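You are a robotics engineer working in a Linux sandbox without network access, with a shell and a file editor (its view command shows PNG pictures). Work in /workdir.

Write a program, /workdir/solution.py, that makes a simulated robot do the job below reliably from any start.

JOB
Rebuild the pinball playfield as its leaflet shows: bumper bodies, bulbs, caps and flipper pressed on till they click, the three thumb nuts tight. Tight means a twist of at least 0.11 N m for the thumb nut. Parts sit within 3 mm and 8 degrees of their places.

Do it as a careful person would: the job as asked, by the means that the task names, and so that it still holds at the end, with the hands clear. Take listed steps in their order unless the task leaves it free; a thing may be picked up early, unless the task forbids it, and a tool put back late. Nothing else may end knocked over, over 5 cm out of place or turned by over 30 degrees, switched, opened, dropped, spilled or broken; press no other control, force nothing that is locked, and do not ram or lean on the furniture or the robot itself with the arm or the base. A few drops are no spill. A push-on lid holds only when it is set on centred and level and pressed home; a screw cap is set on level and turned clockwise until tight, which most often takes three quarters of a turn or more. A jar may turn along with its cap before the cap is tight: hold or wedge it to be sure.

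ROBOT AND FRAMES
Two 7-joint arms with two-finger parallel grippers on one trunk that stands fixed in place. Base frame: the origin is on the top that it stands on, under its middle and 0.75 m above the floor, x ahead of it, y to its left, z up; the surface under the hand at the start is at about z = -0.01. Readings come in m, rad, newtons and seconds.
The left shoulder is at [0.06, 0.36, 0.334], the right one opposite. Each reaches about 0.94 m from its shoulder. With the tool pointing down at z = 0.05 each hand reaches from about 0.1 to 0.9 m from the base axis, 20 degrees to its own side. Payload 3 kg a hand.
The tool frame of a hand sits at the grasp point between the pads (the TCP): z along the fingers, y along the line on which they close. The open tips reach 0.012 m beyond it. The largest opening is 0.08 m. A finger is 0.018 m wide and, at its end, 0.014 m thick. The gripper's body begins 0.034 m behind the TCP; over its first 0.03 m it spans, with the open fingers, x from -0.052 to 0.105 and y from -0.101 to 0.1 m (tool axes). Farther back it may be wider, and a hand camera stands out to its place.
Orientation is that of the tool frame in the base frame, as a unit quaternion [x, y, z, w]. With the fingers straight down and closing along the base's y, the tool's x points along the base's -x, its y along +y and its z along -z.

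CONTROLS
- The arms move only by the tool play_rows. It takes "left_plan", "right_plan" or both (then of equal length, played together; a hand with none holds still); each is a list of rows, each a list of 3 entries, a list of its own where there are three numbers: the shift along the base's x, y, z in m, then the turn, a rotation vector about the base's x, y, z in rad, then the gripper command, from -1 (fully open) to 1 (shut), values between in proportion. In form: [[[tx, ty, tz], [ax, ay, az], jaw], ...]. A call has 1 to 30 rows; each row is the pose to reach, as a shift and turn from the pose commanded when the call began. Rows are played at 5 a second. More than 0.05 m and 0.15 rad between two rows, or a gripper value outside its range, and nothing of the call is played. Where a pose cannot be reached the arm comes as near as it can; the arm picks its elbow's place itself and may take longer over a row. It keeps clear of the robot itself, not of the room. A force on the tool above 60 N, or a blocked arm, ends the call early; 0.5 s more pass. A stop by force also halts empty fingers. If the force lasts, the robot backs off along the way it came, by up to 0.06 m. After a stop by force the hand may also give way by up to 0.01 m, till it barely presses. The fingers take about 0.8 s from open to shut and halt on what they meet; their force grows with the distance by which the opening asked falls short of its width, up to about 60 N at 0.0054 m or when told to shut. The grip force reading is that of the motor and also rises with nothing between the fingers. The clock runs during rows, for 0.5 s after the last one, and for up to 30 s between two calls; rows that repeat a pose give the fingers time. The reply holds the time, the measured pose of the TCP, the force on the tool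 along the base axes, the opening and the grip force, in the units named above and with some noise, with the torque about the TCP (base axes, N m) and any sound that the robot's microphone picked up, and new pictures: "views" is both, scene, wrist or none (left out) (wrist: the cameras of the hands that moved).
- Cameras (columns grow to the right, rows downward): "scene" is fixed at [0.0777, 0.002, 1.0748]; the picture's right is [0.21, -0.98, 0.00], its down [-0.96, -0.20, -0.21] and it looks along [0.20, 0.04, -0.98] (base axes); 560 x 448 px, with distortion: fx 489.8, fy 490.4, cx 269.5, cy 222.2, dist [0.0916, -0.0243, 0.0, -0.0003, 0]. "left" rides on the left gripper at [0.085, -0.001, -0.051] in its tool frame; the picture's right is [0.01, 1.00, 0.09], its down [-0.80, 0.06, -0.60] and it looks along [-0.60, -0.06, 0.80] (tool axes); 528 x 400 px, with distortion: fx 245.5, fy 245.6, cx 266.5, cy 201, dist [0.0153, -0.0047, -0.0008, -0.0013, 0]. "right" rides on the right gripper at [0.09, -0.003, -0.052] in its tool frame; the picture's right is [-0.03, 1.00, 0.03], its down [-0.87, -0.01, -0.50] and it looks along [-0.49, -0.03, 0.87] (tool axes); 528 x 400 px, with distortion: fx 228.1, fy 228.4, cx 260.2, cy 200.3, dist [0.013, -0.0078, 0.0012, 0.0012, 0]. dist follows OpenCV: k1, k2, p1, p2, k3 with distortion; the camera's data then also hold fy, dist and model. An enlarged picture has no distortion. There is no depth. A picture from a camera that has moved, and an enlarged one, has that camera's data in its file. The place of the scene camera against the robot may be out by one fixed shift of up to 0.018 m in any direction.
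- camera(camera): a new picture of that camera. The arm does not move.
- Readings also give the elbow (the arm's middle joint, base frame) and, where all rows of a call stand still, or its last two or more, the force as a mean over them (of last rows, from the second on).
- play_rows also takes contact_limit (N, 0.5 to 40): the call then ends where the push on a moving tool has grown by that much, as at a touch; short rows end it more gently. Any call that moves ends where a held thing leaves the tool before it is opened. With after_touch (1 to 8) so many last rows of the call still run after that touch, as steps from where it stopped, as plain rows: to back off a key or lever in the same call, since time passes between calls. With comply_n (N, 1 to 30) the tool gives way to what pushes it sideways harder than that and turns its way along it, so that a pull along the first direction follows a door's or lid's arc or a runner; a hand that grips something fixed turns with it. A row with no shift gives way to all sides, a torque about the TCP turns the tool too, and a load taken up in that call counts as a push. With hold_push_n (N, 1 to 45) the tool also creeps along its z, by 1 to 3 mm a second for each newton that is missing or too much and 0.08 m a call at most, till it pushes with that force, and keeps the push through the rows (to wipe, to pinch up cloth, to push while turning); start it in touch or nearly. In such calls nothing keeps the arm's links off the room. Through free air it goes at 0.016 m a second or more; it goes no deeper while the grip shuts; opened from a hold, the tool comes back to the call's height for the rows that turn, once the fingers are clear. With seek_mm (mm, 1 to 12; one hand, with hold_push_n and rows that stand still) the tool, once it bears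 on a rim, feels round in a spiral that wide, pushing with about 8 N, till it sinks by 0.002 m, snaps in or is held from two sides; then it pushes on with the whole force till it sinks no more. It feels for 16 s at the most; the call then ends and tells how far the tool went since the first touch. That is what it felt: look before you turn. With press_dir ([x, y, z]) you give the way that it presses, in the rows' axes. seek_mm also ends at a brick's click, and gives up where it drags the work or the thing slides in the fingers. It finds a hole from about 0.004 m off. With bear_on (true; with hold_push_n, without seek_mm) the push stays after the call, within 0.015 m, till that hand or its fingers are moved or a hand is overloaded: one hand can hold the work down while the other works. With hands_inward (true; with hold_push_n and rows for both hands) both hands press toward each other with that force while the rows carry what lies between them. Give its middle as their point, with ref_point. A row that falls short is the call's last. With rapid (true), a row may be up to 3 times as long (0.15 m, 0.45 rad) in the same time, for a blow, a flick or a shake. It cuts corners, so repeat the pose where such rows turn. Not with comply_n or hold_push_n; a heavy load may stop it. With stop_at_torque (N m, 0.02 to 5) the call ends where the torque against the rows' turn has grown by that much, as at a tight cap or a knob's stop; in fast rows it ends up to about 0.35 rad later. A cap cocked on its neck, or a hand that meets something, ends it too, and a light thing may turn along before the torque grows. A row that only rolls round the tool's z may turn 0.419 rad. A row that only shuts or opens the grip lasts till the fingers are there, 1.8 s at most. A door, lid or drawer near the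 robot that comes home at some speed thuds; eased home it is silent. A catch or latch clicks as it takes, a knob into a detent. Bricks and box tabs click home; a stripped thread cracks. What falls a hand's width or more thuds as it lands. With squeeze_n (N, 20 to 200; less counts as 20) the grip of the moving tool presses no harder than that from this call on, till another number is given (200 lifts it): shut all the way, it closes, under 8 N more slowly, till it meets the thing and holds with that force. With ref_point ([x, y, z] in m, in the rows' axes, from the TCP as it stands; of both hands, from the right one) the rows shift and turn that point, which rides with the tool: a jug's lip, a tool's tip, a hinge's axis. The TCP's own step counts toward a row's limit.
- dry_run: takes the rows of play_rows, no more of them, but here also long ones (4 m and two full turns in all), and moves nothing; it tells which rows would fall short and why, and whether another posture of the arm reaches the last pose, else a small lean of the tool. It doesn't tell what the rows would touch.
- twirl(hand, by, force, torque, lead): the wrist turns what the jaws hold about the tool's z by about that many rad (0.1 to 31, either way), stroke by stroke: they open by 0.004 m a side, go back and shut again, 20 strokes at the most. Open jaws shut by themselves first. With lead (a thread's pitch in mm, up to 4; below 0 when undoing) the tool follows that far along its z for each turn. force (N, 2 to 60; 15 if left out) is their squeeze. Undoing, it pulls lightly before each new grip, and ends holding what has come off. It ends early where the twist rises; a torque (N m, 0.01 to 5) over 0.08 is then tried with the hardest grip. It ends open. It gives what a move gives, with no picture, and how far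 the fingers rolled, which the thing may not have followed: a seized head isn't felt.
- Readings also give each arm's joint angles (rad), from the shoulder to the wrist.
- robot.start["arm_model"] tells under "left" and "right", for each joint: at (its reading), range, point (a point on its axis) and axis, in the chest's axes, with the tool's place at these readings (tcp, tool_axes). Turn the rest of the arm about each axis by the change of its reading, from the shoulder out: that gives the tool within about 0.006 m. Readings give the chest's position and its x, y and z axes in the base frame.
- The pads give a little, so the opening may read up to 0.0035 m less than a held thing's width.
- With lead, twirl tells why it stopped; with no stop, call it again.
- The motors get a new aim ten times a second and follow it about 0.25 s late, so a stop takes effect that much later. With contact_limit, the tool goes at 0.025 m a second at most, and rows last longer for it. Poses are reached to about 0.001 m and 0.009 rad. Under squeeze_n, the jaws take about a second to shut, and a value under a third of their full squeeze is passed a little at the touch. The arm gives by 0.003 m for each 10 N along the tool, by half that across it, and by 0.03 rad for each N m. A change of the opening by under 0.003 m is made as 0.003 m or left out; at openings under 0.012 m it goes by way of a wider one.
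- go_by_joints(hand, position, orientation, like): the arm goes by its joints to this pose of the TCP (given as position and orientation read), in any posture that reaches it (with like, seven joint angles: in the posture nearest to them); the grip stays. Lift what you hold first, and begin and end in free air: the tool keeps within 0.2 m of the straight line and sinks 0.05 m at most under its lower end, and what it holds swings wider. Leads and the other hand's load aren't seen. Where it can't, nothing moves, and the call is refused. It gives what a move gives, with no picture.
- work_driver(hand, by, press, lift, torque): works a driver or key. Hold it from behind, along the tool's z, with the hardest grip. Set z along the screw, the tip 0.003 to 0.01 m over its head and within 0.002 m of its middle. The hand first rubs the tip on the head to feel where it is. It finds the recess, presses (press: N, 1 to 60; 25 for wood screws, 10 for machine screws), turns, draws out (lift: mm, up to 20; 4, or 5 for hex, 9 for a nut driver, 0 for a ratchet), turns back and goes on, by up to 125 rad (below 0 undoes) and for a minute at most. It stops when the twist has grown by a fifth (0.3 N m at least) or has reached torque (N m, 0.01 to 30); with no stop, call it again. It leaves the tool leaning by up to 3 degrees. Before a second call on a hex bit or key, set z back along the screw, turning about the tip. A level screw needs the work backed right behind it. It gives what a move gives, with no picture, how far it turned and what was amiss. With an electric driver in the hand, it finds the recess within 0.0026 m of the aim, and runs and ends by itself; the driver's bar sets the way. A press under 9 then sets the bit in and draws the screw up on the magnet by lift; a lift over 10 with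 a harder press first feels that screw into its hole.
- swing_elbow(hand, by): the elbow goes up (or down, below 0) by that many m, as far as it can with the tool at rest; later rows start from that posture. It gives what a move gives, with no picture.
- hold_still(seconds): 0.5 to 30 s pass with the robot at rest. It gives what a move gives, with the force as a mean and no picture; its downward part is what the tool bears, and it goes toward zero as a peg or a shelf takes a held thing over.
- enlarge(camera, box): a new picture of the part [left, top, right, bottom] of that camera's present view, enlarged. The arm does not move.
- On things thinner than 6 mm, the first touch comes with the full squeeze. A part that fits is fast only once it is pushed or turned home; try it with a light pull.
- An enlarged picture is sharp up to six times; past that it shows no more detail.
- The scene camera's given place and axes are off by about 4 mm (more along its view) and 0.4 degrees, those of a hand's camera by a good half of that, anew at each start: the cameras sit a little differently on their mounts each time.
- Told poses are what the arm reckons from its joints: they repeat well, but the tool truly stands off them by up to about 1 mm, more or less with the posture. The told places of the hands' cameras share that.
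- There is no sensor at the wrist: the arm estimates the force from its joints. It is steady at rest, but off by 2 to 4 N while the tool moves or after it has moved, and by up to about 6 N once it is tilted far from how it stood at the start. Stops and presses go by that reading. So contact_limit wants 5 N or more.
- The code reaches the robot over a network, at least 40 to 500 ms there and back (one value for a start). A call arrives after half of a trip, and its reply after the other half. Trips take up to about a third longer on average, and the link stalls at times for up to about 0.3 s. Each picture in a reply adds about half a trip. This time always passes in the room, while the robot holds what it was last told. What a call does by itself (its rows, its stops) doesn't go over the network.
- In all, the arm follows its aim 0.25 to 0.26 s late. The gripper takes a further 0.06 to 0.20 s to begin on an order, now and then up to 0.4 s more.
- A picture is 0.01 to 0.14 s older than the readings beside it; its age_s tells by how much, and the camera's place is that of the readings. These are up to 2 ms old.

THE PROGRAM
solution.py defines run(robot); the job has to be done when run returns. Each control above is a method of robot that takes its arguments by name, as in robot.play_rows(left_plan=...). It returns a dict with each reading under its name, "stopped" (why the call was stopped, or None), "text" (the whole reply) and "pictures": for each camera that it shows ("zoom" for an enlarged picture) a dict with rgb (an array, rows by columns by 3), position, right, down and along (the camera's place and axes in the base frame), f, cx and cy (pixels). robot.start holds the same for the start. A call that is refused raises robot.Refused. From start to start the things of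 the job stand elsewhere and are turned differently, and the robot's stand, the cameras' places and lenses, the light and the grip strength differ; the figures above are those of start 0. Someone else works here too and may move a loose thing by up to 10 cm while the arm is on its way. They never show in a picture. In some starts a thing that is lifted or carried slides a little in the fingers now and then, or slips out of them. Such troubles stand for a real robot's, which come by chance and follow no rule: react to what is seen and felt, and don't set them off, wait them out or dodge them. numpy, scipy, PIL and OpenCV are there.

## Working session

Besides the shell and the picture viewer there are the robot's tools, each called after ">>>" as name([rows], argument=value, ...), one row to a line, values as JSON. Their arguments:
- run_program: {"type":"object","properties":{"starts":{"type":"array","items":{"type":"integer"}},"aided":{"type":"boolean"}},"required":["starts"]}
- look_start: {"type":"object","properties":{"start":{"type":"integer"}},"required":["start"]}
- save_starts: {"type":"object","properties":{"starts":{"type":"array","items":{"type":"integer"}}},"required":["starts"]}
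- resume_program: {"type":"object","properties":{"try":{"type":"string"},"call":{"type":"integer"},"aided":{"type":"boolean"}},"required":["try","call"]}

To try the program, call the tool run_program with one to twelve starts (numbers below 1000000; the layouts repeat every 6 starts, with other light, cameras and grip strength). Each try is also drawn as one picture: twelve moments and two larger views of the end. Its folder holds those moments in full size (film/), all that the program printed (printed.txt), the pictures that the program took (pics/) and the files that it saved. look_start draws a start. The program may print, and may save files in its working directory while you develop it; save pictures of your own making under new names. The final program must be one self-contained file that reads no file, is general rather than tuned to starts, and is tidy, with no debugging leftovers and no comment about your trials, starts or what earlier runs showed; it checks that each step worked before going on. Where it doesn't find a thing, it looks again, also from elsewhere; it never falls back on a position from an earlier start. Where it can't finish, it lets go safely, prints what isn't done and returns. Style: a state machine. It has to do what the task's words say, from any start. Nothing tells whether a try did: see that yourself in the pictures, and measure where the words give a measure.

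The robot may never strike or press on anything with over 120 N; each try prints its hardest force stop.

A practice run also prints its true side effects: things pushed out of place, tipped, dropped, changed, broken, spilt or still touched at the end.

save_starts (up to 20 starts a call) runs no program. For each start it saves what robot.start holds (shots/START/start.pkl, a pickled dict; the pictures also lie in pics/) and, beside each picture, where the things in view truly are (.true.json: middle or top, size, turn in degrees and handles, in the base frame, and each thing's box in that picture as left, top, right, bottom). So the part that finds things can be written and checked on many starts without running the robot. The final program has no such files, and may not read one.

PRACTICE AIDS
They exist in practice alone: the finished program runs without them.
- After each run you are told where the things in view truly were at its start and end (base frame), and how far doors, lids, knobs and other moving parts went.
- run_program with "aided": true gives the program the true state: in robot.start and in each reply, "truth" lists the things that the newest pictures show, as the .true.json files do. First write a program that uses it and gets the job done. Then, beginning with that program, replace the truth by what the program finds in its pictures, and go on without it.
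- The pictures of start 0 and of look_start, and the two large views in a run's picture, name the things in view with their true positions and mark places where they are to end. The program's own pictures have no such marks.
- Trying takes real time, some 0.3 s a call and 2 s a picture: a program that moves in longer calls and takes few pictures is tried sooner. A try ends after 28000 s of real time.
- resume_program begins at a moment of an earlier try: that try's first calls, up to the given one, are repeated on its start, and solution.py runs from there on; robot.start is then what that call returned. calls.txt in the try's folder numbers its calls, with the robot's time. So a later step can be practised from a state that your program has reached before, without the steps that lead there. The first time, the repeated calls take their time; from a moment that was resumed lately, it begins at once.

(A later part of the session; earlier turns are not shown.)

```bash
cd /workdir && cat src/f_plan.py src/e_scene.py
```

```text
# ---------------------------------------------------------------------------
# Choosing a part, a hand and a grip
# ---------------------------------------------------------------------------

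MOUNT, SET_DOWN, DRAG = "mount", "set down", "drag"

# Stances of the hand on a part: its pitch (above 0 the camera is raised) and its shift toward the camera
UPRIGHT = ((0, 0),)
LEANING = UPRIGHT + ((15, 0), (-15, 0), (30, 0), (-33, 0), (45, 0), (54, 0))
OFF_CENTRE = LEANING + ((15, -5), (-15, 5), (30, -7), (-33, 7), (54, -5))
TURNING_PITCHES = (0, 18, -18, 34, -34, 44, 50, -48, 60)       # on a part that has fallen over


@dataclass
class Plan:
    cost: float
    arm: Arm
    part: Thing
    hold: np.ndarray            # the tool's pose in the part's frame
    width: float
    opening: float
    pick: np.ndarray            # the tool's pose as it takes the part
    goal: np.ndarray = None     # the pose that the part is brought to
    action: str = MOUNT

    @property
    def load(self):
        return apply(inv(self.hold), self.part.shape.corners)


def by_cost(plans):
    return sorted((plan for plan in plans if plan.cost < np.inf), key=lambda plan: plan.cost)


def steep(pitch):
    return (pitch / 30) ** 2


class Planner:
    def __init__(self, scene, step, active, failures):
        self.scene, self.step, self.kind = scene, step, KINDS[step.name]
        self.active, self.failures = active, failures
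        self._costs = {}

    def pose_cost(self, arm, tool, opening, part):
        """What it costs the arm to be at this pose, and its roll there."""
        key = arm.name, id(part), round(opening), (tool.round(2) + 0.0).tobytes()
        if key not in self._costs:
            cost = arm.strain(tool)
            if cost < np.inf:
                cost += self.scene.terrain(part).tightness(arm, tool, opening)
            self._costs[key] = cost, arm.to_polar(tool)[3]
        return self._costs[key]

    def holds(self, stances):
        """Each way to hold the part: the tool's pose in its frame, the width, and a cost."""
        for rank, grip in enumerate(self.kind.grips):
            x, y, z = self.scene.scale * np.array(grip.at)
            for across, half, (pitch, shift) in itertools.product(grip.across, (-90, 90), stances):
                corner = max(z - 2, min(z, 1.2)) if pitch else z
                pad = 8 * np.cos(np.radians(pitch)) + 9 * abs(np.sin(np.radians(pitch)))
                hold = pose(x, y, corner + pad, across + half) @ DOWN @ pose(shift, pitch=pitch) @ pose(z=8 - TIP)
                off_axis = abs(wrap(across, 180)) / 90 if self.kind.period == 180 else 0
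                yield hold, self.scene.scale * grip.width, abs(pitch) / 5 + abs(shift) + 2 * rank + off_axis

    def fallen_holds(self, shape, frame):
        """The same for a fallen part: on its waist, with the finger tips off the ground now and once it is turned."""
        up = frame[2, :3]
        shifts = np.array(list(itertools.product(range(-10, 11), (0,), np.arange(-16, -3, 0.5))))[:, None]
        for grip in self.kind.grips:
            waist = self.scene.scale * np.linspace(*[(*grip.at[:2], z) for z in self.kind.waist], 20)
            ways, level = grip.across[::3], np.degrees(np.arctan2(up[1], up[0])) + 90
            if up[2] > -0.9:
                ways = [level] if min(abs(wrap(across - level, 180)) for across in grip.across) < 10 else []
            for across, half, pitch in itertools.product(ways, (-90, 90), TURNING_PITCHES):
                side = pose(*waist.mean(0), across + half)
                tool = side @ pose(pitch=np.degrees(np.arctan2(up @ side[:3, 0], up[2]))) @ DOWN @ pose(pitch=pitch)
                tips = apply(tool, shifts + [(-9, 0, TIP), (9, 0, TIP)])
                on_pad = (abs(apply(inv(tool), waist) - shifts - (0, 0, 4)) < (8.8, 1, 7.8)).all(2).mean(1)
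                now, on_side = ((shape.corners @ down).max() - (tips @ down).max(1)
                                for down in (-up, side[:3, 0] * np.sign(side[:3, 0] @ tool[:3, 2])))
                later = on_side if up[2] < -0.9 else tips[..., 2].min(1)
                bites = [on_pad * (now > a) * (later > b) - norm(shifts[:, 0] + (0, 0, 4), axis=1) / 200
                         for a, b in ((0.8, -20), (0.8, 0.8), (9, 0.8), (0.8, 6))]
                for i in {bite.argmax() for bite in bites if bite.max() > 0.2}:
                    yield tool @ pose(*shifts[i, 0]), self.scene.scale * grip.width, 7 - 3 * on_pad[i] + steep(pitch)

    def doubt(self, arm, part, tool):
        """A cost for being like a plan that has failed."""
        return sum(2 + 6 * (norm(turn_between(tool, plan.pick)) < 0.5)
                   for plan in self.failures if plan.arm is arm and plan.part is part)

    def picks(self, part, frame, stances):
        holds = self.fallen_holds(part.shape, frame) if fallen(frame) else self.holds(stances)
        for arm, (hold, width, cost) in itertools.product(self.scene.arms, holds):
            tool = frame @ hold
            room, opening = min((self.pose_cost(arm, tool, opening, part)[0] + extra, opening)
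                                for opening, extra in ((min(width + 13, 80), 0), (width + 6, 1.5)))
            x, _, z = apply(inv(hold), part.shape.points).T
            if room < np.inf and not ((abs(x) < 30) & (z < 2 - PALM)).any():
                eye = apply(pose(z=25) @ tool, arm.mount[:3, 3])
                unseen = hidden(apply(frame, part.shape.corners[::5]), eye, self.scene.blockers(part)[:3]).mean()
                swing = abs(arm.to_polar(tool)[3] - arm.to_polar(arm.tool)[3]) / 300 + 0.5 * (arm is not self.active)
                cost += room + 3 * unseen + swing + self.doubt(arm, part, tool)
                yield Plan(cost, arm, part, hold, width, opening, tool)

    def best_goal(self, plan, goals, action):
        """The plan with the best of these (pose, cost) pairs as its goal."""
        first = plan.arm.to_polar(plan.pick)[3]
        best = replace(plan, cost=np.inf)
        _, y, z = (np.array([goal[2, :3] for goal, _ in goals]).reshape(-1, 3) @ plan.hold[:3, :3]).T
        for goal, extra in itertools.compress(goals, (z < -0.25) & (abs(y) < 0.3)):
            cost, roll = self.pose_cost(plan.arm, goal @ plan.hold, plan.width + 6, plan.part)
            cost += plan.cost + extra + abs(roll - first) / 200
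            if fallen(plan.part.pose):
                cost += steep(np.degrees(np.arcsin(goal[2, :3] @ plan.hold[:3, 0])))
            if cost < best.cost:
                best = replace(plan, cost=cost, goal=goal, action=action)
        return best

    @cached_property
    def seats(self):
        return [(self.scene.on_board(self.step.seat) @ pose(yaw=yaw), 0) for yaw in range(0, 360, self.kind.period)]

    def is_seated(self, part, height):
        """Whether the part is on its seat already, or at most that high over it."""
        return any(norm(turn_between(part.pose, seat)) < 0.14 and norm((part.pose - seat)[:2, 3]) < 2.5
                   and abs((part.pose - seat)[2, 3]) < height for seat, _ in self.seats)

    def mountings(self, part, frame, stances):
        if fallen(frame) and part.name not in TRAY_SLOTS:
            return []
        stances = UPRIGHT if part.name == "nut" else stances       # a nut is turned about the tool's axis
        return by_cost(self.best_goal(pick, self.seats, MOUNT) for pick in self.picks(part, frame, stances))

    def spots(self, part):
        spare, edge = ([self.scene.on_board((*spot, 0))[:3, 3] for spot in room] for room in (SPARE_ROOM, EDGE_ROOM))
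        return spare + edge + self.scene.pick_up_places if fallen(part.pose) else spare

    def rests(self, part):
        """The poses in which the part can be stood, each with a cost of mounting it from there."""
        scene, period = self.scene, self.kind.period
        frames = scene.slots(part.name) or [part.shape.resting(spot, pose(yaw=yaw_of(scene.board.pose) + yaw))
                                            for spot in self.spots(part) for yaw in range(0, period, 45)]
        rests = []
        for frame in frames:
            if scene.terrain(part).depth(apply(frame, part.shape.points * (1, 1, 0)), 3) < 1:
                for plan in self.mountings(part, frame, UPRIGHT)[:1]:
                    rests += [(frame @ pose(yaw=turn), 5 + plan.cost / 2) for turn in range(0, 360, period)]
        return rests

    def side_rests(self, part):
        """The poses in which the part can be laid on its side, each with a cost of going on from there."""
        upright, on_head, rests = self.rests(part), part.pose[2, 2] < -0.9, []
        lies = [lie for lie in self.kind.lies if lie != ON_HEAD]
        for spot, lie, yaw in itertools.product(self.spots(part), lies, range(0, 360, 90)):
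            frame = part.shape.resting(spot, pose(yaw=yaw_of(self.scene.board.pose) + yaw), lie)
            if self.scene.terrain(part).depth(apply(frame, part.shape.points), 6) < 1:
                cost = min((plan.cost for plan in self.onward(part, frame, upright)), default=50 if on_head else None)
                rests += [(frame @ pose(yaw=turn), 10 + cost) for turn in range(0, 360, self.kind.period) if cost]
        return rests

    def set_downs(self, part, frame, rests):
        plans = (self.best_goal(pick, rests, SET_DOWN) for pick in by_cost(self.picks(part, frame, OFF_CENTRE)))
        return list(itertools.islice((plan for plan in plans if plan.cost < np.inf), 40))

    def onward(self, part, frame, rests):
        """The plans that take the part from this pose to its seat or to one of the rests."""
        return by_cost(self.mountings(part, frame, LEANING) + self.set_downs(part, frame, rests))

    def drags(self, part):
        """Plans that slide a part that no grip reaches into the open, under the finger tips."""
        scene = self.scene
        fixed = scene.terrain(*(thing for thing in scene.things if thing.loose))
        outline = apply(part.pose, part.shape.points)
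        top = apply(part.pose, (*part.shape.points[:, :2].mean(0), part.shape.top))
        for way in range(0, 360, 45):
            heading, cost = apply(pose(yaw=yaw_of(scene.board.pose) + way), (1, 0, 0)), 10
            for distance in range(15, 151, 15):
                if fixed.depth(outline + distance * heading, 1) > 5:
                    break
                cost += 0.3 + 2 * (scene.terrain(part).depth(outline + distance * heading, 1) > 5)
                goal = pose(*(distance * heading)) @ part.pose
                short = pose(*(goal[:3, 3] - 10 * heading)[:2], scene.table, yaw_of(goal))
                later = min((plan.cost for plan in self.mountings(part, short, UPRIGHT)), default=np.inf)
                for arm, yaw in itertools.product(scene.arms, range(0, 360, 30)) if later < np.inf else ():
                    tool = pose(*top[:2], top[2] + TIP, yaw_of(scene.board.pose) + yaw) @ DOWN
                    room = max(self.pose_cost(arm, pose(*(gone * heading)) @ tool, 0, part)[0]
                               for gone in range(0, distance + 1, 15))
                    yield Plan(cost + later + room + self.doubt(arm, part, tool),
                               arm, part, inv(part.pose) @ tool, 0, 0, tool, goal, DRAG)

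    def plans(self):
        """The plans worth a dry run, best first."""
        parts = self.scene.spares(self.step)
        plain = by_cost(plan for part in parts for plan in self.mountings(part, part.pose, UPRIGHT))
        yield from self.varied([plan for plan in plain if plan.cost < 4], 10)
        harder = by_cost(plan for part in parts for plan in self.onward(part, part.pose, self.rests(part)))
        yield from self.varied(harder, 50)
        for part in parts:
            if fallen(part.pose):
                yield from self.varied(by_cost(self.set_downs(part, part.pose, self.side_rests(part))), 20)
            elif part.name not in TRAY_SLOTS:
                yield from self.varied(by_cost(self.drags(part)), 20)

    @staticmethod
    def varied(plans, most):
        """Leave out the plans that differ little from a better one."""
        kept = []
        for plan in plans:
            if len(kept) < most and not any(plan.arm is other.arm and plan.part is other.part
                                            and norm(turn_between(plan.pick, other.pick)) < 0.17 for other in kept):
                kept.append(plan)
                yield plan

    def pressing_pose(self, arm, part, opening):
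        """The easiest upright pose of the tool with the finger tips on top of a part."""
        def cost(tool):
            room, roll = self.pose_cost(arm, tool, opening, part)
            return room + abs(roll - arm.to_polar(arm.tool)[3]) / 200

        top = apply(part.pose, (0, 0, part.shape.top + TIP))
        return min((pose(*top, yaw_of(arm.tool @ DOWN) + turn) @ DOWN for turn in range(0, 360, 15)), key=cost)

    def in_reach(self, plan):
        arm, above = plan.arm, self.scene.above
        start, place, lifted = above(arm.tool), plan.goal @ plan.hold, above(plan.pick, plan.load)
        return arm.can_follow([start] + arm.arc(start, above(plan.pick), 6) + [plan.pick, lifted]
                              + arm.arc(lifted, above(place, plan.load), 6) + [place])


# ---------------------------------------------------------------------------
# What is known of the table
# ---------------------------------------------------------------------------

@dataclass(eq=False)
class Thing:
    name: str
    shape: Shape
    pose: np.ndarray
    colour: str = ""
    loose: bool = False

    @property
    def centre(self):
        return apply(self.pose, self.shape.centre)


class Terrain:
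    """Height maps of the things, each grown sideways by a margin: the hand has to stay above them."""

    MARGINS = {1: 8.0, 3: 3.0, 6: 1.0, 12: 0.0}     # margin: what it costs to have no more than that
    CORNER, CELLS = np.array([-100, -750]), (1500, 1100)

    def __init__(self, table, things, arms):
        heights = np.full(self.CELLS, table, np.float32)
        faces = np.vstack([apply(thing.pose, thing.shape.triangles) for thing in things])
        faces = faces[np.cross(faces[:, 1] - faces[:, 0], faces[:, 2] - faces[:, 0])[:, 2] > 0.01]
        tops, corners = faces[..., 2].max(1), np.round(faces[..., :2] - self.CORNER).astype(np.int32)
        for i in np.argsort(tops):
            cv2.fillConvexPoly(heights, corners[i], float(tops[i]))
        for centre, radius in [((0, 0), 55)] + [(arm.shoulder[:2], 75) for arm in arms]:
            cv2.circle(heights, tuple(int(c) for c in centre - self.CORNER), radius, 400.0, -1)
        self.maps, last = {}, 0
        for margin in self.MARGINS:
            disc = cv2.getStructuringElement(cv2.MORPH_ELLIPSE, (2 * (margin - last) + 1,) * 2)
            heights = self.maps[margin] = cv2.dilate(heights, disc)
            last = margin

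    def ground(self, points, margin):
        cols, rows = np.round(points[:, :2] - self.CORNER).astype(int).T
        return self.maps[margin][rows.clip(0, self.CELLS[0] - 1), cols.clip(0, self.CELLS[1] - 1)]

    def depth(self, points, margin):
        """How far the deepest of the points lies under the terrain."""
        return (self.ground(points, margin) - points[:, 2]).max()

    def hand_depth(self, arm, tool, opening, margin):
        finger = arm.finger_points + (0, opening / 2, 0)
        return max(self.depth(apply(tool, np.r_[finger, finger * (1, -1, 1)]), margin),
                   self.depth(apply(tool, arm.body_points), margin) + 1 + margin / 2)

    def tightness(self, arm, tool, opening):
        """A cost that grows as the hand has less room and is infinite where it has none."""
        for margin in sorted(self.MARGINS, reverse=True):
            if self.hand_depth(arm, tool, opening, margin) <= 0:
                return self.MARGINS[margin]
        return np.inf


class Scene:
    def __init__(self, board, scale, arms):
        self.scale, self.arms = scale, arms
        self.board = Thing("playfield", Shape(*playfield(), scale), board)
        self.table = board[2, 3] - BOARD_HEIGHT * scale
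        self.cruise = board[2, 3] + 71 * scale + 20         # over the finished bumpers
        self.shapes = {name: Shape(kind.solids, kind.marks, scale) for name, kind in KINDS.items()}
        self.things = [self.board]
        self.pick_up_places = []                            # on the table; free once their parts are taken
        self._terrains = {}

    def on_board(self, at, board=None):
        """The pose of a nominal place in the playfield's frame."""
        return (self.board.pose if board is None else board) @ pose(*(self.scale * np.array(at, float)))

    def slots(self, name):
        """The poses in which the tray holds this sort of part."""
        return [self.on_board(slot, self.named("tray")[0].pose) for slot in TRAY_SLOTS.get(name, ())]

    def named(self, name):
        return [thing for thing in self.things if thing.name == name]

    def spares(self, step):
        """The loose parts that will do for a step; one that is on its seat already rules out the others."""
        parts = [thing for thing in self.named(step.name) if thing.loose and thing.colour == step.colour]
        return [part for part in parts if norm((part.pose - self.on_board(step.seat))[:2, 3]) < 15] or parts

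    def missing(self):
        """The (name, colour) of each sort of part of which too few are known."""
        wanted = [(step.name, step.colour) for step in LEAFLET_STEPS]
        known = [(thing.name, thing.colour) for thing in self.things]
        return [sort for sort in dict.fromkeys(wanted) if known.count(sort) < wanted.count(sort)]

    def blockers(self, but=None):
        return [(thing.shape, thing.pose) for thing in self.things if thing is not but]

    def terrain(self, *without):
        things = [thing for thing in self.things if thing not in without]
        key = b"".join(thing.pose.tobytes() for thing in things)
        if key not in self._terrains:
            self._terrains = dict(list(self._terrains.items())[-3:])
            self._terrains[key] = Terrain(self.table, things, self.arms)
        return self._terrains[key]

    def supports(self, spot):
        """Points on the one or two main levels round a spot."""
        around = np.vstack([circle(r, 0, *spot[:2], sides=12) for r in (6, 16)])
        levels, counts = np.unique(self.terrain().ground(around, 1).round(1), return_counts=True)
        return [np.r_[spot[:2], z] for z in levels[np.argsort(-counts)][:2]]

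    def lying_poses(self, name, points, lie=ON_FOOT, lean=0):
        """The poses of a part that lies on one of the points, level or leaning to any side."""
        spins = KINDS[name].period == ROUND
        level_on_end = lie in (ON_FOOT, ON_HEAD) and not lean
        leans = ((lean, 0), (-lean, 0), (0, lean), (0, -lean))[:1 if not lean else 2 if spins else 4]
        turns = [self.shapes[name].resting((0, 0, 0), pose(pitch=pitch, roll=roll), lie) for pitch, roll in leans]
        yaws = range(0, 360 if not level_on_end else 1 if spins else KINDS[name].period, 6)
        return [pose(*point, yaw_of(self.board.pose) + yaw) @ turn for point in points for turn in turns for yaw in yaws]

    def guided_poses(self, name, spot):
        """The poses near a spot in which a slot of the tray or a seat holds this sort of part."""
        seats = [self.on_board(step.seat) @ pose(z=share * KINDS[name].entry)
                 for step in LEAFLET_STEPS if step.name == name for share in (0, 0.5)]
        return [frame for frame in self.slots(name) + seats
                if norm((apply(frame, self.shapes[name].centre) - spot)[:2]) < 30]

    def settled(self, part, eye):
        """A part's measured pose; if it is nearly level on what is under it, slid along the line of sight onto that."""
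        level = twist(np.r_[0, 0, 0, np.cross(part.pose[:3, 2], (0, 0, 1))], part.centre) @ part.pose
        depth = self.terrain(part).depth(apply(level, part.shape.points * (0.85, 0.85, 0)), 1)
        sight = eye - part.centre
        return pose(*(depth * sight / sight[2])) @ level if part.pose[2, 2] > 0.9986 and abs(depth) < 3 else part.pose

    def above(self, tool, load=None):
        """The tool pose raised till the hand and its load (points in its frame) can travel."""
        lowest = apply(tool, [(0, 0, TIP)] if load is None else np.r_[load, [(0, 0, TIP)]])[:, 2].min()
        return pose(z=max(0.0, self.cruise - lowest)) @ tool

    def route(self, arm, goal, part=None, load=None):
        """Straight up, then round the shoulder and over whatever is tall, to a goal in free air."""
        start, terrain = self.above(arm.tool, load), self.terrain(part)
        change = abs(arm.to_polar(goal) - arm.to_polar(start))
        knots = [start] + arm.arc(start, goal, int(max(len(line(start, goal)), change[3] / 7, change[1] / 4.5)) + 1)
        lifts = np.array([max(0.0, terrain.hand_depth(arm, knot, 80, 12) + 5) for knot in knots])
        apart = abs(np.subtract.outer(np.arange(len(knots)), np.arange(len(knots))))
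        lifts = (lifts.clip(0, 200) - 25 * (apart - 1).clip(0)).max(1)
        knots = [arm.tool] + [pose(z=lift) @ knot for lift, knot in zip(lifts, knots)] + [goal]
        return [frame for a, b in zip(knots, knots[1:]) for frame in line(a, b, 48.0)]
```

```bash
cd /workdir && cat src/d_arm.py src/0_head.py; python3 tools/build.py; head -c 600 solution.py
```

```text
# ---------------------------------------------------------------------------
# An arm with its gripper and camera
# ---------------------------------------------------------------------------

DOWN = pose(pitch=180)
TIP = 12                # from the TCP to the finger tips
PALM = 34               # and back to the gripper's body
GIVE = 0.3              # of the arm along the tool, in mm per newton
NATURAL_POSTURE = [-0.44, -0.3, 0.0, 2.4, 0.0, 1.0, -0.44]
FINGER = Shape([[rect(17.6, 14.5, z, 0, 7.25) for z in (-4, 11.5)],
                [rect(26, 10, -40, 0, 32.5), rect(17.6, 6.5, -4, 0, 11.25)]])


class Trouble(Exception):
    """A step did not work."""


def box_points(x, y, z, spacing):
    axes = [np.linspace(*span, int(np.ceil((span[1] - span[0]) / spacing)) + 1) for span in (x, y, z)]
    grid = np.stack(np.meshgrid(*axes, indexing="ij"), -1)
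    shell = np.ones(grid.shape[:3], bool)
    shell[1:-1, 1:-1, :-1] = False
    return grid[shell]


def camera_pose(picture):
    out = pose(*(1000 * np.asarray(picture["position"])))
    axes = np.array([picture["right"], picture["down"], picture["along"]]).T
    out[:3, :3] = Rotation.from_matrix(axes).as_matrix()
    return out


def line(start, goal, stride=45.0):
    """The poses of a straight move, close enough together to be played as rows."""
    six = np.r_[goal[:3, 3] - start[:3, 3], turn_between(start, goal)]
    n = int(max(norm(six[:3]) / stride, norm(six[3:]) / 0.13)) + 1
    return [twist(six * (i + 1) / n, start[:3, 3]) @ start for i in range(n)]


class Arm:
    def __init__(self, robot, name, sounds):
        self.robot, self.name, self.sounds = robot, name, sounds
        self.side = 1 if name == "left" else -1
        start = robot.start
        joints = np.array([start["arm_model"][arm]["point"][0] for arm in ("left", "right")[::self.side]])
        self.shoulder, self.other_shoulder = 1000 * (start["chest position"] + joints @ start["chest axes"])
        self.home = self.from_polar((420, 25 * self.side, 360, 20 * self.side, 0, 0, 0))
        self._read(start)
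        self.set_opening(self.width)
        self.lens = start["pictures"].get(name) or robot.camera(camera=name)["pictures"][name]
        self.mount = inv(self.tool) @ camera_pose(self.lens)
        self.correction = np.eye(4)
        self.finger_points = np.vstack([box_points((-9, 9), (0, 14.5), (-4, TIP), 3),
                                        box_points((-11, 11), (8, 23), (-17, -10), 4),
                                        box_points((-13, 13), (15, 34), (-34, -23), 4)])
        self.body_points = np.vstack([box_points((-22, 22), (-101, 101), (-48, -PALM), 5),
                                      box_points((-32, 32), (-103, 103), (-105, -48), 7),
                                      box_points((-52, -30), (-25, 25), (-85, -44), 5),
                                      apply(self.mount, box_points((-19, 19), (-12, 12), (-30, 2), 5)),
                                      box_points((30, 80), (-10, 10), (-95, -60), 7),
                                      box_points((-50, 50), (-50, 50), (-260, -105), 14)])

    # Readings and calls

    def _read(self, reply):
        self.reply = reply
        self.tool = pose(*(1000 * np.asarray(reply[f"{self.name}_position"])))
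        self.tool[:3, :3] = Rotation.from_quat(reply[f"{self.name}_orientation"]).as_matrix()
        self.force = np.asarray(reply[f"{self.name}_force"])
        self.width = 1000 * reply[f"{self.name}_grip_width"]
        self.joints = np.asarray(reply[f"{self.name}_joint angles"])
        self.stopped = reply["stopped"] or next((key for key in reply if "out of reach" in key), None)
        self.sounds += re.findall("snap|click|pop", str(reply.get("heard")))

    def call(self, control, **arguments):
        try:
            self._read(getattr(self.robot, control)(**arguments))
        except self.robot.Refused as refusal:
            raise Trouble(f"{control} was refused: {refusal}") from refusal

    def _rows(self, start, path):
        rows, last = [], np.zeros(3)
        for frame in path:
            turn = turn_between(start, frame)
            last = min((turn, turn - 2 * np.pi * unit(turn)), key=lambda way: norm(way - last))
            rows.append([((frame[:3, 3] - start[:3, 3]) / 1000).tolist(), last.tolist(), float(self.jaw)])
        return {f"{self.name}_plan": rows}

    def play(self, path, **options):
        """Follow the poses; tells whether the hand got to the end without a stop."""
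        start = self.tool
        for i in range(0, len(path), 30):
            self.call("play_rows", **self._rows(start, path[i:i + 30]), **options)
            if self.stopped:
                return False
            start = path[min(i + 29, len(path) - 1)]
        return True

    def move(self, goal, stride=45.0, **options):
        return self.play(line(self.tool, goal, stride), **options)

    def rise(self, height, stride=45.0, **options):
        return self.move(pose(z=height) @ self.tool, stride, **options)

    def turn_wrist(self, angle):
        """Roll the tool till the last joint reads this angle (rad)."""
        turn = self.side * (self.joints[6] - angle)
        self.play([self.tool @ twist((0, 0, 0, 0, 0, a)) for a in np.linspace(0, turn, int(abs(turn) / 0.14) + 2)])

    def unwind(self):
        """Go home by the joints, which brings the elbow and the wrist back to their natural posture."""
        self.rise(max(0.0, self.home[2, 3] - self.tool[2, 3]))
        self.call("go_by_joints", hand=self.name, position=(self.home[:3, 3] / 1000).tolist(),
                  orientation=Rotation.from_matrix(self.home[:3, :3]).as_quat().tolist(), like=NATURAL_POSTURE)

    def stay(self, rows, **options):
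        return self.play([self.tool] * rows, **options)

    def push(self, force, lean=0.0, **options):
        """Push down. Under load the arm gives outward, which a lean toward the shoulder cancels."""
        way = unit(np.r_[lean * unit(self.shoulder[:2] - self.tool[:2, 3]), -1])
        self.stay(8, hold_push_n=force, press_dir=way.tolist(), **options)

    def ease_off(self):
        """Take back a push, so that the hand doesn't spring forward when it opens."""
        for _ in range(3):
            if self.force[2] > 6:
                self.rise(GIVE * (self.force[2] - 4), 5.0)

    def set_opening(self, width):
        """The fingers go to this opening during the next rows."""
        self.jaw = float(np.clip(1 - width / 40, -1, 1))

    def can_follow(self, path):
        try:
            return "every row is in reach" in self.robot.dry_run(**self._rows(self.tool, path))["text"]
        except self.robot.Refused:
            return False

    # Camera

    def look(self, point, half):
        """An enlarged view that shows half mm to each side of a point."""
        local = apply(inv(self.tool @ self.mount), point)
        size, f = np.array(self.lens["rgb"].shape[1::-1]), self.lens["f"] / max(local[2], 20.0)
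        reach = size * np.clip(f * half / size[1], 1 / 12, 1 / 2)
        middle = np.clip((self.lens["cx"], self.lens["cy"]) + f * local[:2], reach, size - reach)
        box = [int(round(edge)) for edge in (*(middle - reach), *(middle + reach))]
        picture = self.robot.enlarge(camera=self.name, box=box)["pictures"]["zoom"]
        return View(picture, camera_pose(picture) @ self.correction)

    def aimed(self, point, distance, roll, tilt):
        """The tool pose that has a point in the clear part of the picture; roll is from mid-range."""
        sight = self.mount[:3, :3] @ unit(np.array([0.0, -0.3, 1.0]))
        tool = pose(*point)
        for _ in range(3):
            turned = pose(*point, yaw=self.easy_yaw(tool) + self.side * roll) @ DOWN @ pose(pitch=tilt)
            tool = turned @ pose(*(-distance * sight - self.mount[:3, 3]))
        return tool

    def fingers(self):
        return [(FINGER, self.tool @ pose(yaw=yaw) @ pose(y=self.width / 2)) for yaw in (0, 180)]

    # Reach

    def bearing(self, tool):
        x, y = tool[:2, 3] - self.shoulder[:2]
        return np.degrees(np.arctan2(y, x))

    def easy_yaw(self, tool):
        """The yaw that leaves the last joint in the middle of its range at this place."""
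        return self.bearing(tool) - 45 * self.side

    def to_polar(self, tool):
        """Distance and bearing from the shoulder, height, roll from mid-range, and the tool's lean."""
        lean = unit(np.cross((0, 0, -1), tool[:3, 2])) * np.arccos(np.clip(-tool[2, 2], -1, 1))
        upright = twist(np.r_[0, 0, 0, -lean]) @ tool @ DOWN
        return np.r_[norm(tool[:2, 3] - self.shoulder[:2]), self.bearing(tool), tool[2, 3],
                     wrap(yaw_of(upright) - self.easy_yaw(tool)), lean]

    def from_polar(self, polar):
        distance, bearing, z, roll = polar[:4]
        place = pose(*apply(pose(*self.shoulder[:2], yaw=bearing), (distance, 0, z)))
        return place @ twist(np.r_[0, 0, 0, polar[4:]]) @ pose(yaw=self.easy_yaw(place) + roll) @ DOWN

    def arc(self, start, goal, n):
        """Poses that swing round the shoulder and keep the last joint within its range."""
        return [self.from_polar(p) for p in np.linspace(self.to_polar(start), self.to_polar(goal), n + 1)[1:]]

    def strain(self, tool):
        """A cost that grows toward the limits of the arm's reach and is infinite beyond them."""
        axis = tool[:3, 2]
        out = np.r_[tool[:2, 3] - 207 * axis[:2] - self.shoulder[:2], 0]
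        wrist = tool[:3, 3] - 207 * axis - 88 * unit(out - axis * (out @ axis))
        gap = wrist - self.shoulder
        folded, stretched = norm(np.r_[gap[:2], max(gap[2], 0)]), norm(gap)
        crowded = norm(apply(tool, [(0, 0, -200), (0, 0, -260)])[:, :2] - self.other_shoulder[:2], axis=1).min()
        roll = abs(self.to_polar(tool)[3])
        excess = np.array([(280 - folded) / 58, (stretched - 630) / 75, (250 - crowded) / 70, (roll - 125) / 30])
        return np.inf if excess.max() > 1 else 4 * excess.clip(0).sum() + roll / 400


"""Rebuild the pinball playfield in the order of its leaflet.

The hand cameras find the playfield, are calibrated on its print, and then find the parts by fitting their
shapes to the edges in the pictures. A state machine takes each part through plan, approach, grip, carry,
align, insert, press or tighten, and verify. Lengths are in millimetres and angles in degrees, unless
a name or comment says otherwise.
"""
1917 lines
"""Rebuild the pinball playfield in the order of its leaflet.

The hand cameras find the playfield, are calibrated on its print, and then find the parts by fitting their
shapes to the edges in the pictures. A state machine takes each part through plan, approach, grip, carry,
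align, insert, press or tighten, and verify. Lengths are in millimetres and angles in degrees, unless
a name or comment says otherwise.
"""
import itertools
import re
from dataclasses import dataclass, field, replace
from functools import cached_property

import cv2
import numpy as np
from scipy.optimize import least_squar
```

>>> run_program(starts=[19,23,25,20,21,22], aided=true)

```text
start 19: the program ran to its end; ended at 1469 s after 727 calls; force stops 0; side effects: none; picture: runs/022_start19/film.png
truly, at the start (base frame, m): bumper skirt middle [0.349, 0.254, 0.0], turned -78.0 degrees; bumper ring middle [0.488, -0.178, 0.025], turned -93.0 degrees; bumper skirt middle [0.305, 0.343, 0.0], turned -111.0 degrees; bumper ring middle [0.483, -0.261, 0.025], turned -93.0 degrees; green post middle [0.232, 0.308, 0.006], turned 70.0 degrees; green post middle [0.207, 0.205, 0.006], turned 93.0 degrees; green post middle [0.145, 0.066, 0.006], turned 121.0 degrees; slingshot shield middle [0.313, -0.135, 0.002], turned -102.0 degrees; purple target middle [0.414, -0.257, 0.02], turned -93.0 degrees; red bumper body middle [0.427, 0.22, 0.012], turned 106.0 degrees; white bulb middle [0.42, -0.15, 0.015], turned 87.0 degrees; red bumper cap middle [0.517, 0.236, 0.004], turned 82.0 degrees; blue bumper body middle [0.434, 0.335, 0.012], turned 74.0 degrees; white bulb middle [0.417, -0.192, 0.015], turned 87.0 degrees; blue bumper cap middle [0.587, 0.342, 0.004], turned 87.0 degrees; thumb nut middle [0.246, -0.013, 0.0], turned 123.0 degrees
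truly, at the end (base frame, m): bumper skirt middle [0.411, 0.111, 0.038], turned -94.0 degrees; bumper ring middle [0.41, 0.111, 0.035], turned -93.0 degrees; bumper skirt middle [0.415, 0.024, 0.038], turned -93.0 degrees; bumper ring middle [0.414, 0.025, 0.035], turned -93.0 degrees; green post middle [0.296, -0.018, 0.043], turned 27.0 degrees; green post middle [0.313, -0.054, 0.043], turned 66.0 degrees; slingshot shield middle [0.334, -0.038, 0.057], turned -94.0 degrees; purple target middle [0.427, -0.05, 0.041], turned -93.0 degrees; red bumper body middle [0.41, 0.11, 0.062], turned 111.0 degrees; red bumper cap middle [0.41, 0.11, 0.085], turned 51.0 degrees; blue bumper body middle [0.415, 0.024, 0.062], turned 29.0 degrees; blue bumper cap middle [0.415, 0.024, 0.085], turned 40.0 degrees; thumb nut middle [0.296, -0.018, 0.065], turned -73.0 degrees; thumb nut middle [0.313, -0.054, 0.065], turned -89.0 degrees; thumb nut middle [0.372, -0.057, 0.065], turned -43.0 degrees; white flipper middle [0.31, 0.04, 0.042], turned -94.0 degrees
calls 727 t 1469.1 cpu 74

start 23: the program ran to its end; ended at 1497 s after 735 calls; force stops 0; side effects: none; picture: runs/022_start23/film.png
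truly, at the start (base frame, m): bumper skirt middle [0.339, 0.216, -0.002], turned -80.0 degrees; bumper ring middle [0.516, -0.202, 0.027], turned -94.0 degrees; bumper skirt middle [0.254, 0.333, -0.002], turned -112.0 degrees; bumper ring middle [0.509, -0.299, 0.027], turned -94.0 degrees; green post middle [0.202, 0.254, 0.004], turned 98.0 degrees; green post middle [0.176, 0.153, 0.004], turned 63.0 degrees; green post middle [0.231, 0.184, 0.004], turned 71.0 degrees; slingshot shield middle [0.302, -0.201, 0.002], turned -89.0 degrees; purple target middle [0.428, -0.293, 0.021], turned -94.0 degrees; red bumper body middle [0.444, 0.23, 0.011], turned 75.0 degrees; white bulb middle [0.437, -0.17, 0.014], turned 86.0 degrees; red bumper cap middle [0.525, 0.203, 0.003], turned 94.0 degrees; blue bumper body middle [0.448, 0.316, 0.011], turned 78.0 degrees; white bulb middle [0.434, -0.218, 0.014], turned 86.0 degrees; blue bumper cap middle [0.535, 0.319, 0.003], turned 89.0 degrees; thumb nut middle [0.262, -0.079, -0.003], turned 59.0 degrees
truly, at the end (base frame, m): bumper skirt middle [0.436, 0.092, 0.041], turned -95.0 degrees; bumper ring middle [0.436, 0.092, 0.037], turned -94.0 degrees; bumper skirt middle [0.44, -0.007, 0.041], turned -94.0 degrees; bumper ring middle [0.44, -0.008, 0.037], turned -94.0 degrees; slingshot shield middle [0.347, -0.078, 0.063], turned -94.0 degrees; purple target middle [0.453, -0.093, 0.044], turned -94.0 degrees; red bumper cap middle [0.436, 0.091, 0.096], turned 80.0 degrees; blue bumper cap middle [0.44, -0.008, 0.096], turned 42.0 degrees; thumb nut middle [0.303, -0.055, 0.072], turned 85.0 degrees; thumb nut middle [0.39, -0.101, 0.072], turned 108.0 degrees; thumb nut middle [0.321, -0.096, 0.072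], turned 83.0 degrees; white flipper middle [0.319, 0.011, 0.046], turned -94.0 degrees; cream wheel middle [0.353, -0.597, 0.009], turned -82.0 degrees; thrust bearing middle [0.206, -0.559, -0.005], turned 86.0 degrees; leaflet middle [0.587, -0.842, 0.119], turned -94.0 degrees
[89] approach: the skirt is not where it was
calls 735 t 1497.0 cpu 88

start 25: the program ran to its end; ended at 1429 s after 709 calls; force stops 0; side effects: none; picture: runs/022_start25/film.png
truly, at the start (base frame, m): bumper skirt middle [0.349, 0.254, 0.0], turned -78.0 degrees; bumper ring middle [0.488, -0.178, 0.025], turned -93.0 degrees; bumper skirt middle [0.305, 0.343, 0.0], turned -111.0 degrees; bumper ring middle [0.483, -0.261, 0.025], turned -93.0 degrees; green post middle [0.232, 0.308, 0.006], turned 70.0 degrees; green post middle [0.207, 0.205, 0.006], turned 93.0 degrees; green post middle [0.145, 0.066, 0.006], turned 121.0 degrees; slingshot shield middle [0.313, -0.135, 0.002], turned -102.0 degrees; purple target middle [0.414, -0.257, 0.02], turned -93.0 degrees; red bumper body middle [0.427, 0.22, 0.012], turned 106.0 degrees; white bulb middle [0.42, -0.15, 0.015], turned 87.0 degrees; red bumper cap middle [0.517, 0.236, 0.004], turned 82.0 degrees; blue bumper body middle [0.434, 0.335, 0.012], turned 74.0 degrees; white bulb middle [0.417, -0.192, 0.015], turned 87.0 degrees; blue bumper cap middle [0.587, 0.342, 0.004], turned 87.0 degrees; thumb nut middle [0.246, -0.013, 0.0], turned 123.0 degrees
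truly, at the end (base frame, m): bumper skirt middle [0.41, 0.11, 0.038], turned -94.0 degrees; bumper ring middle [0.41, 0.111, 0.035], turned -93.0 degrees; bumper skirt middle [0.415, 0.025, 0.038], turned -93.0 degrees; bumper ring middle [0.415, 0.025, 0.035], turned -93.0 degrees; green post middle [0.296, -0.018, 0.043], turned 26.0 degrees; green post middle [0.313, -0.054, 0.043], turned 65.0 degrees; green post middle [0.373, -0.057, 0.043], turned 92.0 degrees; slingshot shield middle [0.335, -0.038, 0.057], turned -93.0 degrees; purple target middle [0.427, -0.049, 0.041], turned -92.0 degrees; red bumper body middle [0.41, 0.11, 0.062], turned 107.0 degrees; red bumper cap middle [0.41, 0.11, 0.085], turned 51.0 degrees; blue bumper body middle [0.415, 0.024, 0.062], turned 27.0 degrees; blue bumper cap middle [0.415, 0.024, 0.085], turned 44.0 degrees; thumb nut middle [0.296, -0.018, 0.065], turned -74.0 degrees; thumb nut middle [0.313, -0.054, 0.065], turned -86.0 degrees; thumb nut middle [0.372, -0.057, 0.065], turned -34.0 degrees
calls 709 t 1428.9 cpu 70

start 20: the program ran to its end; ended at 1364 s after 691 calls; force stops 1, the hardest at 73 N; side effects: none; picture: runs/022_start20/film.png
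truly, at the start (base frame, m): bumper skirt middle [0.267, 0.253, 0.006], turned -59.0 degrees; bumper ring middle [0.534, -0.113, 0.034], turned -79.0 degrees; bumper skirt middle [0.187, 0.358, 0.006], turned -146.0 degrees; bumper ring middle [0.551, -0.206, 0.034], turned -79.0 degrees; green post middle [0.152, 0.215, 0.012], turned 69.0 degrees; green post middle [0.184, 0.076, 0.012], turned 74.0 degrees; green post middle [0.141, 0.116, 0.012], turned 96.0 degrees; slingshot shield middle [0.37, -0.163, 0.011], turned -76.0 degrees; purple target middle [0.474, -0.22, 0.028], turned -79.0 degrees; red bumper body middle [0.355, 0.27, 0.019], turned 117.0 degrees; white bulb middle [0.452, -0.102, 0.022], turned 101.0 degrees; red bumper cap middle [0.444, 0.298, 0.01], turned 95.0 degrees; blue bumper body middle [0.338, 0.378, 0.019], turned 91.0 degrees; white bulb middle [0.461, -0.148, 0.022], turned 101.0 degrees; blue bumper cap middle [0.442, 0.428, 0.01], turned 77.0 degrees; thumb nut middle [0.233, -0.085, 0.005], turned 126.0 degrees
truly, at the end (base frame, m): bumper skirt middle [0.383, 0.15, 0.047], turned -80.0 degrees; bumper ring middle [0.382, 0.15, 0.044], turned -79.0 degrees; bumper skirt middle [0.411, 0.057, 0.047], turned 100.0 degrees; bumper ring middle [0.411, 0.057, 0.044], turned -79.0 degrees; green post middle [0.294, -0.021, 0.054], turned 67.0 degrees; green post middle [0.388, -0.043, 0.054], turned 61.0 degrees; green post middle [0.322, -0.056, 0.054], turned 64.0 degrees; slingshot shield middle [0.341, -0.032, 0.069], turned -79.0 degrees; purple target middle [0.445, -0.02, 0.051], turned -79.0 degrees; red bumper body middle [0.383, 0.15, 0.075], turned 120.0 degrees; red bumper cap middle [0.383, 0.15, 0.101],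 turned 59.0 degrees; blue bumper body middle [0.411, 0.057, 0.075], turned 66.0 degrees; blue bumper cap middle [0.411, 0.057, 0.101], turned 22.0 degrees; thumb nut middle [0.322, -0.056, 0.078], turned 84.0 degrees; thumb nut middle [0.387, -0.043, 0.078], turned 76.0 degrees; thumb nut middle [0.294, -0.021, 0.078], turned 101.0 degrees
[238] approach: the body is not where it was
calls 691 t 1364.2 cpu 82

start 21: the program ran to its end; ended at 1602 s after 736 calls; force stops 1, the hardest at 60 N; side effects: none; picture: runs/022_start21/film.png
truly, at the start (base frame, m): bumper skirt middle [0.384, 0.201, -0.001], turned -78.0 degrees; bumper ring middle [0.498, -0.227, 0.025], turned -100.0 degrees; bumper skirt middle [0.333, 0.341, -0.001], turned -123.0 degrees; bumper ring middle [0.483, -0.315, 0.025], turned -100.0 degrees; green post middle [0.237, 0.167, 0.005], turned 103.0 degrees; green post middle [0.233, 0.077, 0.005], turned 89.0 degrees; green post middle [0.273, 0.134, 0.005], turned 56.0 degrees; slingshot shield middle [0.339, -0.216, 0.004], turned -100.0 degrees; purple target middle [0.41, -0.302, 0.02], turned -100.0 degrees; red bumper body middle [0.484, 0.203, 0.011], turned 90.0 degrees; white bulb middle [0.429, -0.191, 0.014], turned 80.0 degrees; red bumper cap middle [0.563, 0.157, 0.003], turned 78.0 degrees; blue bumper body middle [0.498, 0.27, 0.011], turned 84.0 degrees; white bulb middle [0.422, -0.235, 0.014], turned 80.0 degrees; blue bumper cap middle [0.602, 0.299, 0.003], turned 105.0 degrees; thumb nut middle [0.188, 0.005, -0.001], turned 90.0 degrees
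truly, at the end (base frame, m): bumper skirt middle [0.45, 0.069, 0.038], turned -100.0 degrees; bumper ring middle [0.449, 0.07, 0.035], turned -100.0 degrees; bumper skirt middle [0.444, -0.022, 0.038], turned -100.0 degrees; bumper ring middle [0.444, -0.021, 0.035], turned -100.0 degrees; green post middle [0.391, -0.102, 0.044], turned 69.0 degrees; green post middle [0.316, -0.053, 0.044], turned 57.0 degrees; slingshot shield middle [0.352, -0.078, 0.059], turned -100.0 degrees; purple target middle [0.449, -0.1, 0.041], turned -100.0 degrees; red bumper body middle [0.449, 0.069, 0.064], turned 88.0 degrees; red bumper cap middle [0.449, 0.069, 0.089], turned 62.0 degrees; blue bumper body middle [0.444, -0.021, 0.064], turned 54.0 degrees; blue bumper cap middle [0.444, -0.021, 0.089], turned 60.0 degrees; thumb nut middle [0.391, -0.102, 0.067], turned -81.0 degrees; thumb nut middle [0.315, -0.052, 0.067], turned -71.0 degrees; thumb nut middle [0.329, -0.091, 0.067], turned -99.0 degrees; white flipper middle [0.336, 0.007, 0.043], turned -100.0 degrees
[587] grip: the fingers did not get the shield free
calls 736 t 1602.4 cpu 75

start 22: the program ran to its end; ended at 1705 s after 705 calls; force stops 1, the hardest at 60 N; side effects: none; picture: runs/022_start22/film.png
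truly, at the start (base frame, m): bumper skirt middle [0.331, 0.252, -0.002], turned -63.0 degrees; bumper ring middle [0.506, -0.158, 0.025], turned -91.0 degrees; bumper skirt middle [0.295, 0.397, -0.002], turned -126.0 degrees; bumper ring middle [0.504, -0.248, 0.025], turned -91.0 degrees; green post middle [0.235, 0.284, 0.004], turned 109.0 degrees; green post middle [0.219, 0.109, 0.004], turned 54.0 degrees; green post middle [0.146, 0.111, 0.004], turned 114.0 degrees; slingshot shield middle [0.344, -0.17, 0.003], turned -91.0 degrees; purple target middle [0.429, -0.246, 0.02], turned -91.0 degrees; red bumper body middle [0.415, 0.236, 0.011], turned 84.0 degrees; white bulb middle [0.432, -0.132, 0.014], turned 89.0 degrees; red bumper cap middle [0.491, 0.27, 0.003], turned 97.0 degrees; blue bumper body middle [0.43, 0.36, 0.011], turned 104.0 degrees; white bulb middle [0.431, -0.176, 0.014], turned 89.0 degrees; blue bumper cap middle [0.528, 0.384, 0.003], turned 108.0 degrees; thumb nut middle [0.198, -0.056, -0.002], turned 120.0 degrees
truly, at the end (base frame, m): bumper skirt middle [0.415, 0.129, 0.038], turned -91.0 degrees; bumper ring middle [0.415, 0.129, 0.035], turned -91.0 degrees; bumper skirt middle [0.423, 0.037, 0.038], turned -92.0 degrees; bumper ring middle [0.423, 0.037, 0.035], turned -91.0 degrees; green post middle [0.298, -0.013, 0.044], turned 32.0 degrees; green post middle [0.381, -0.052, 0.044], turned 82.0 degrees; slingshot shield middle [0.339, -0.033, 0.059], turned -91.0 degrees; purple target middle [0.439, -0.041, 0.041], turned -92.0 degrees; red bumper body middle [0.415, 0.129, 0.065], turned 68.0 degrees; red bumper cap middle [0.415, 0.129, 0.09], turned 81.0 degrees; blue bumper body middle [0.423, 0.037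, 0.065], turned 60.0 degrees; blue bumper cap middle [0.423, 0.037, 0.09], turned 64.0 degrees; thumb nut middle [0.381, -0.052, 0.068], turned -166.0 degrees; thumb nut middle [0.298, -0.013, 0.068], turned 123.0 degrees; thumb nut middle [0.317, -0.05, 0.068], turned 141.0 degrees; white flipper middle [0.31, 0.049, 0.043], turned -91.0 degrees
[450] approach: the flipper is not where it was
calls 705 t 1704.7 cpu 74
```

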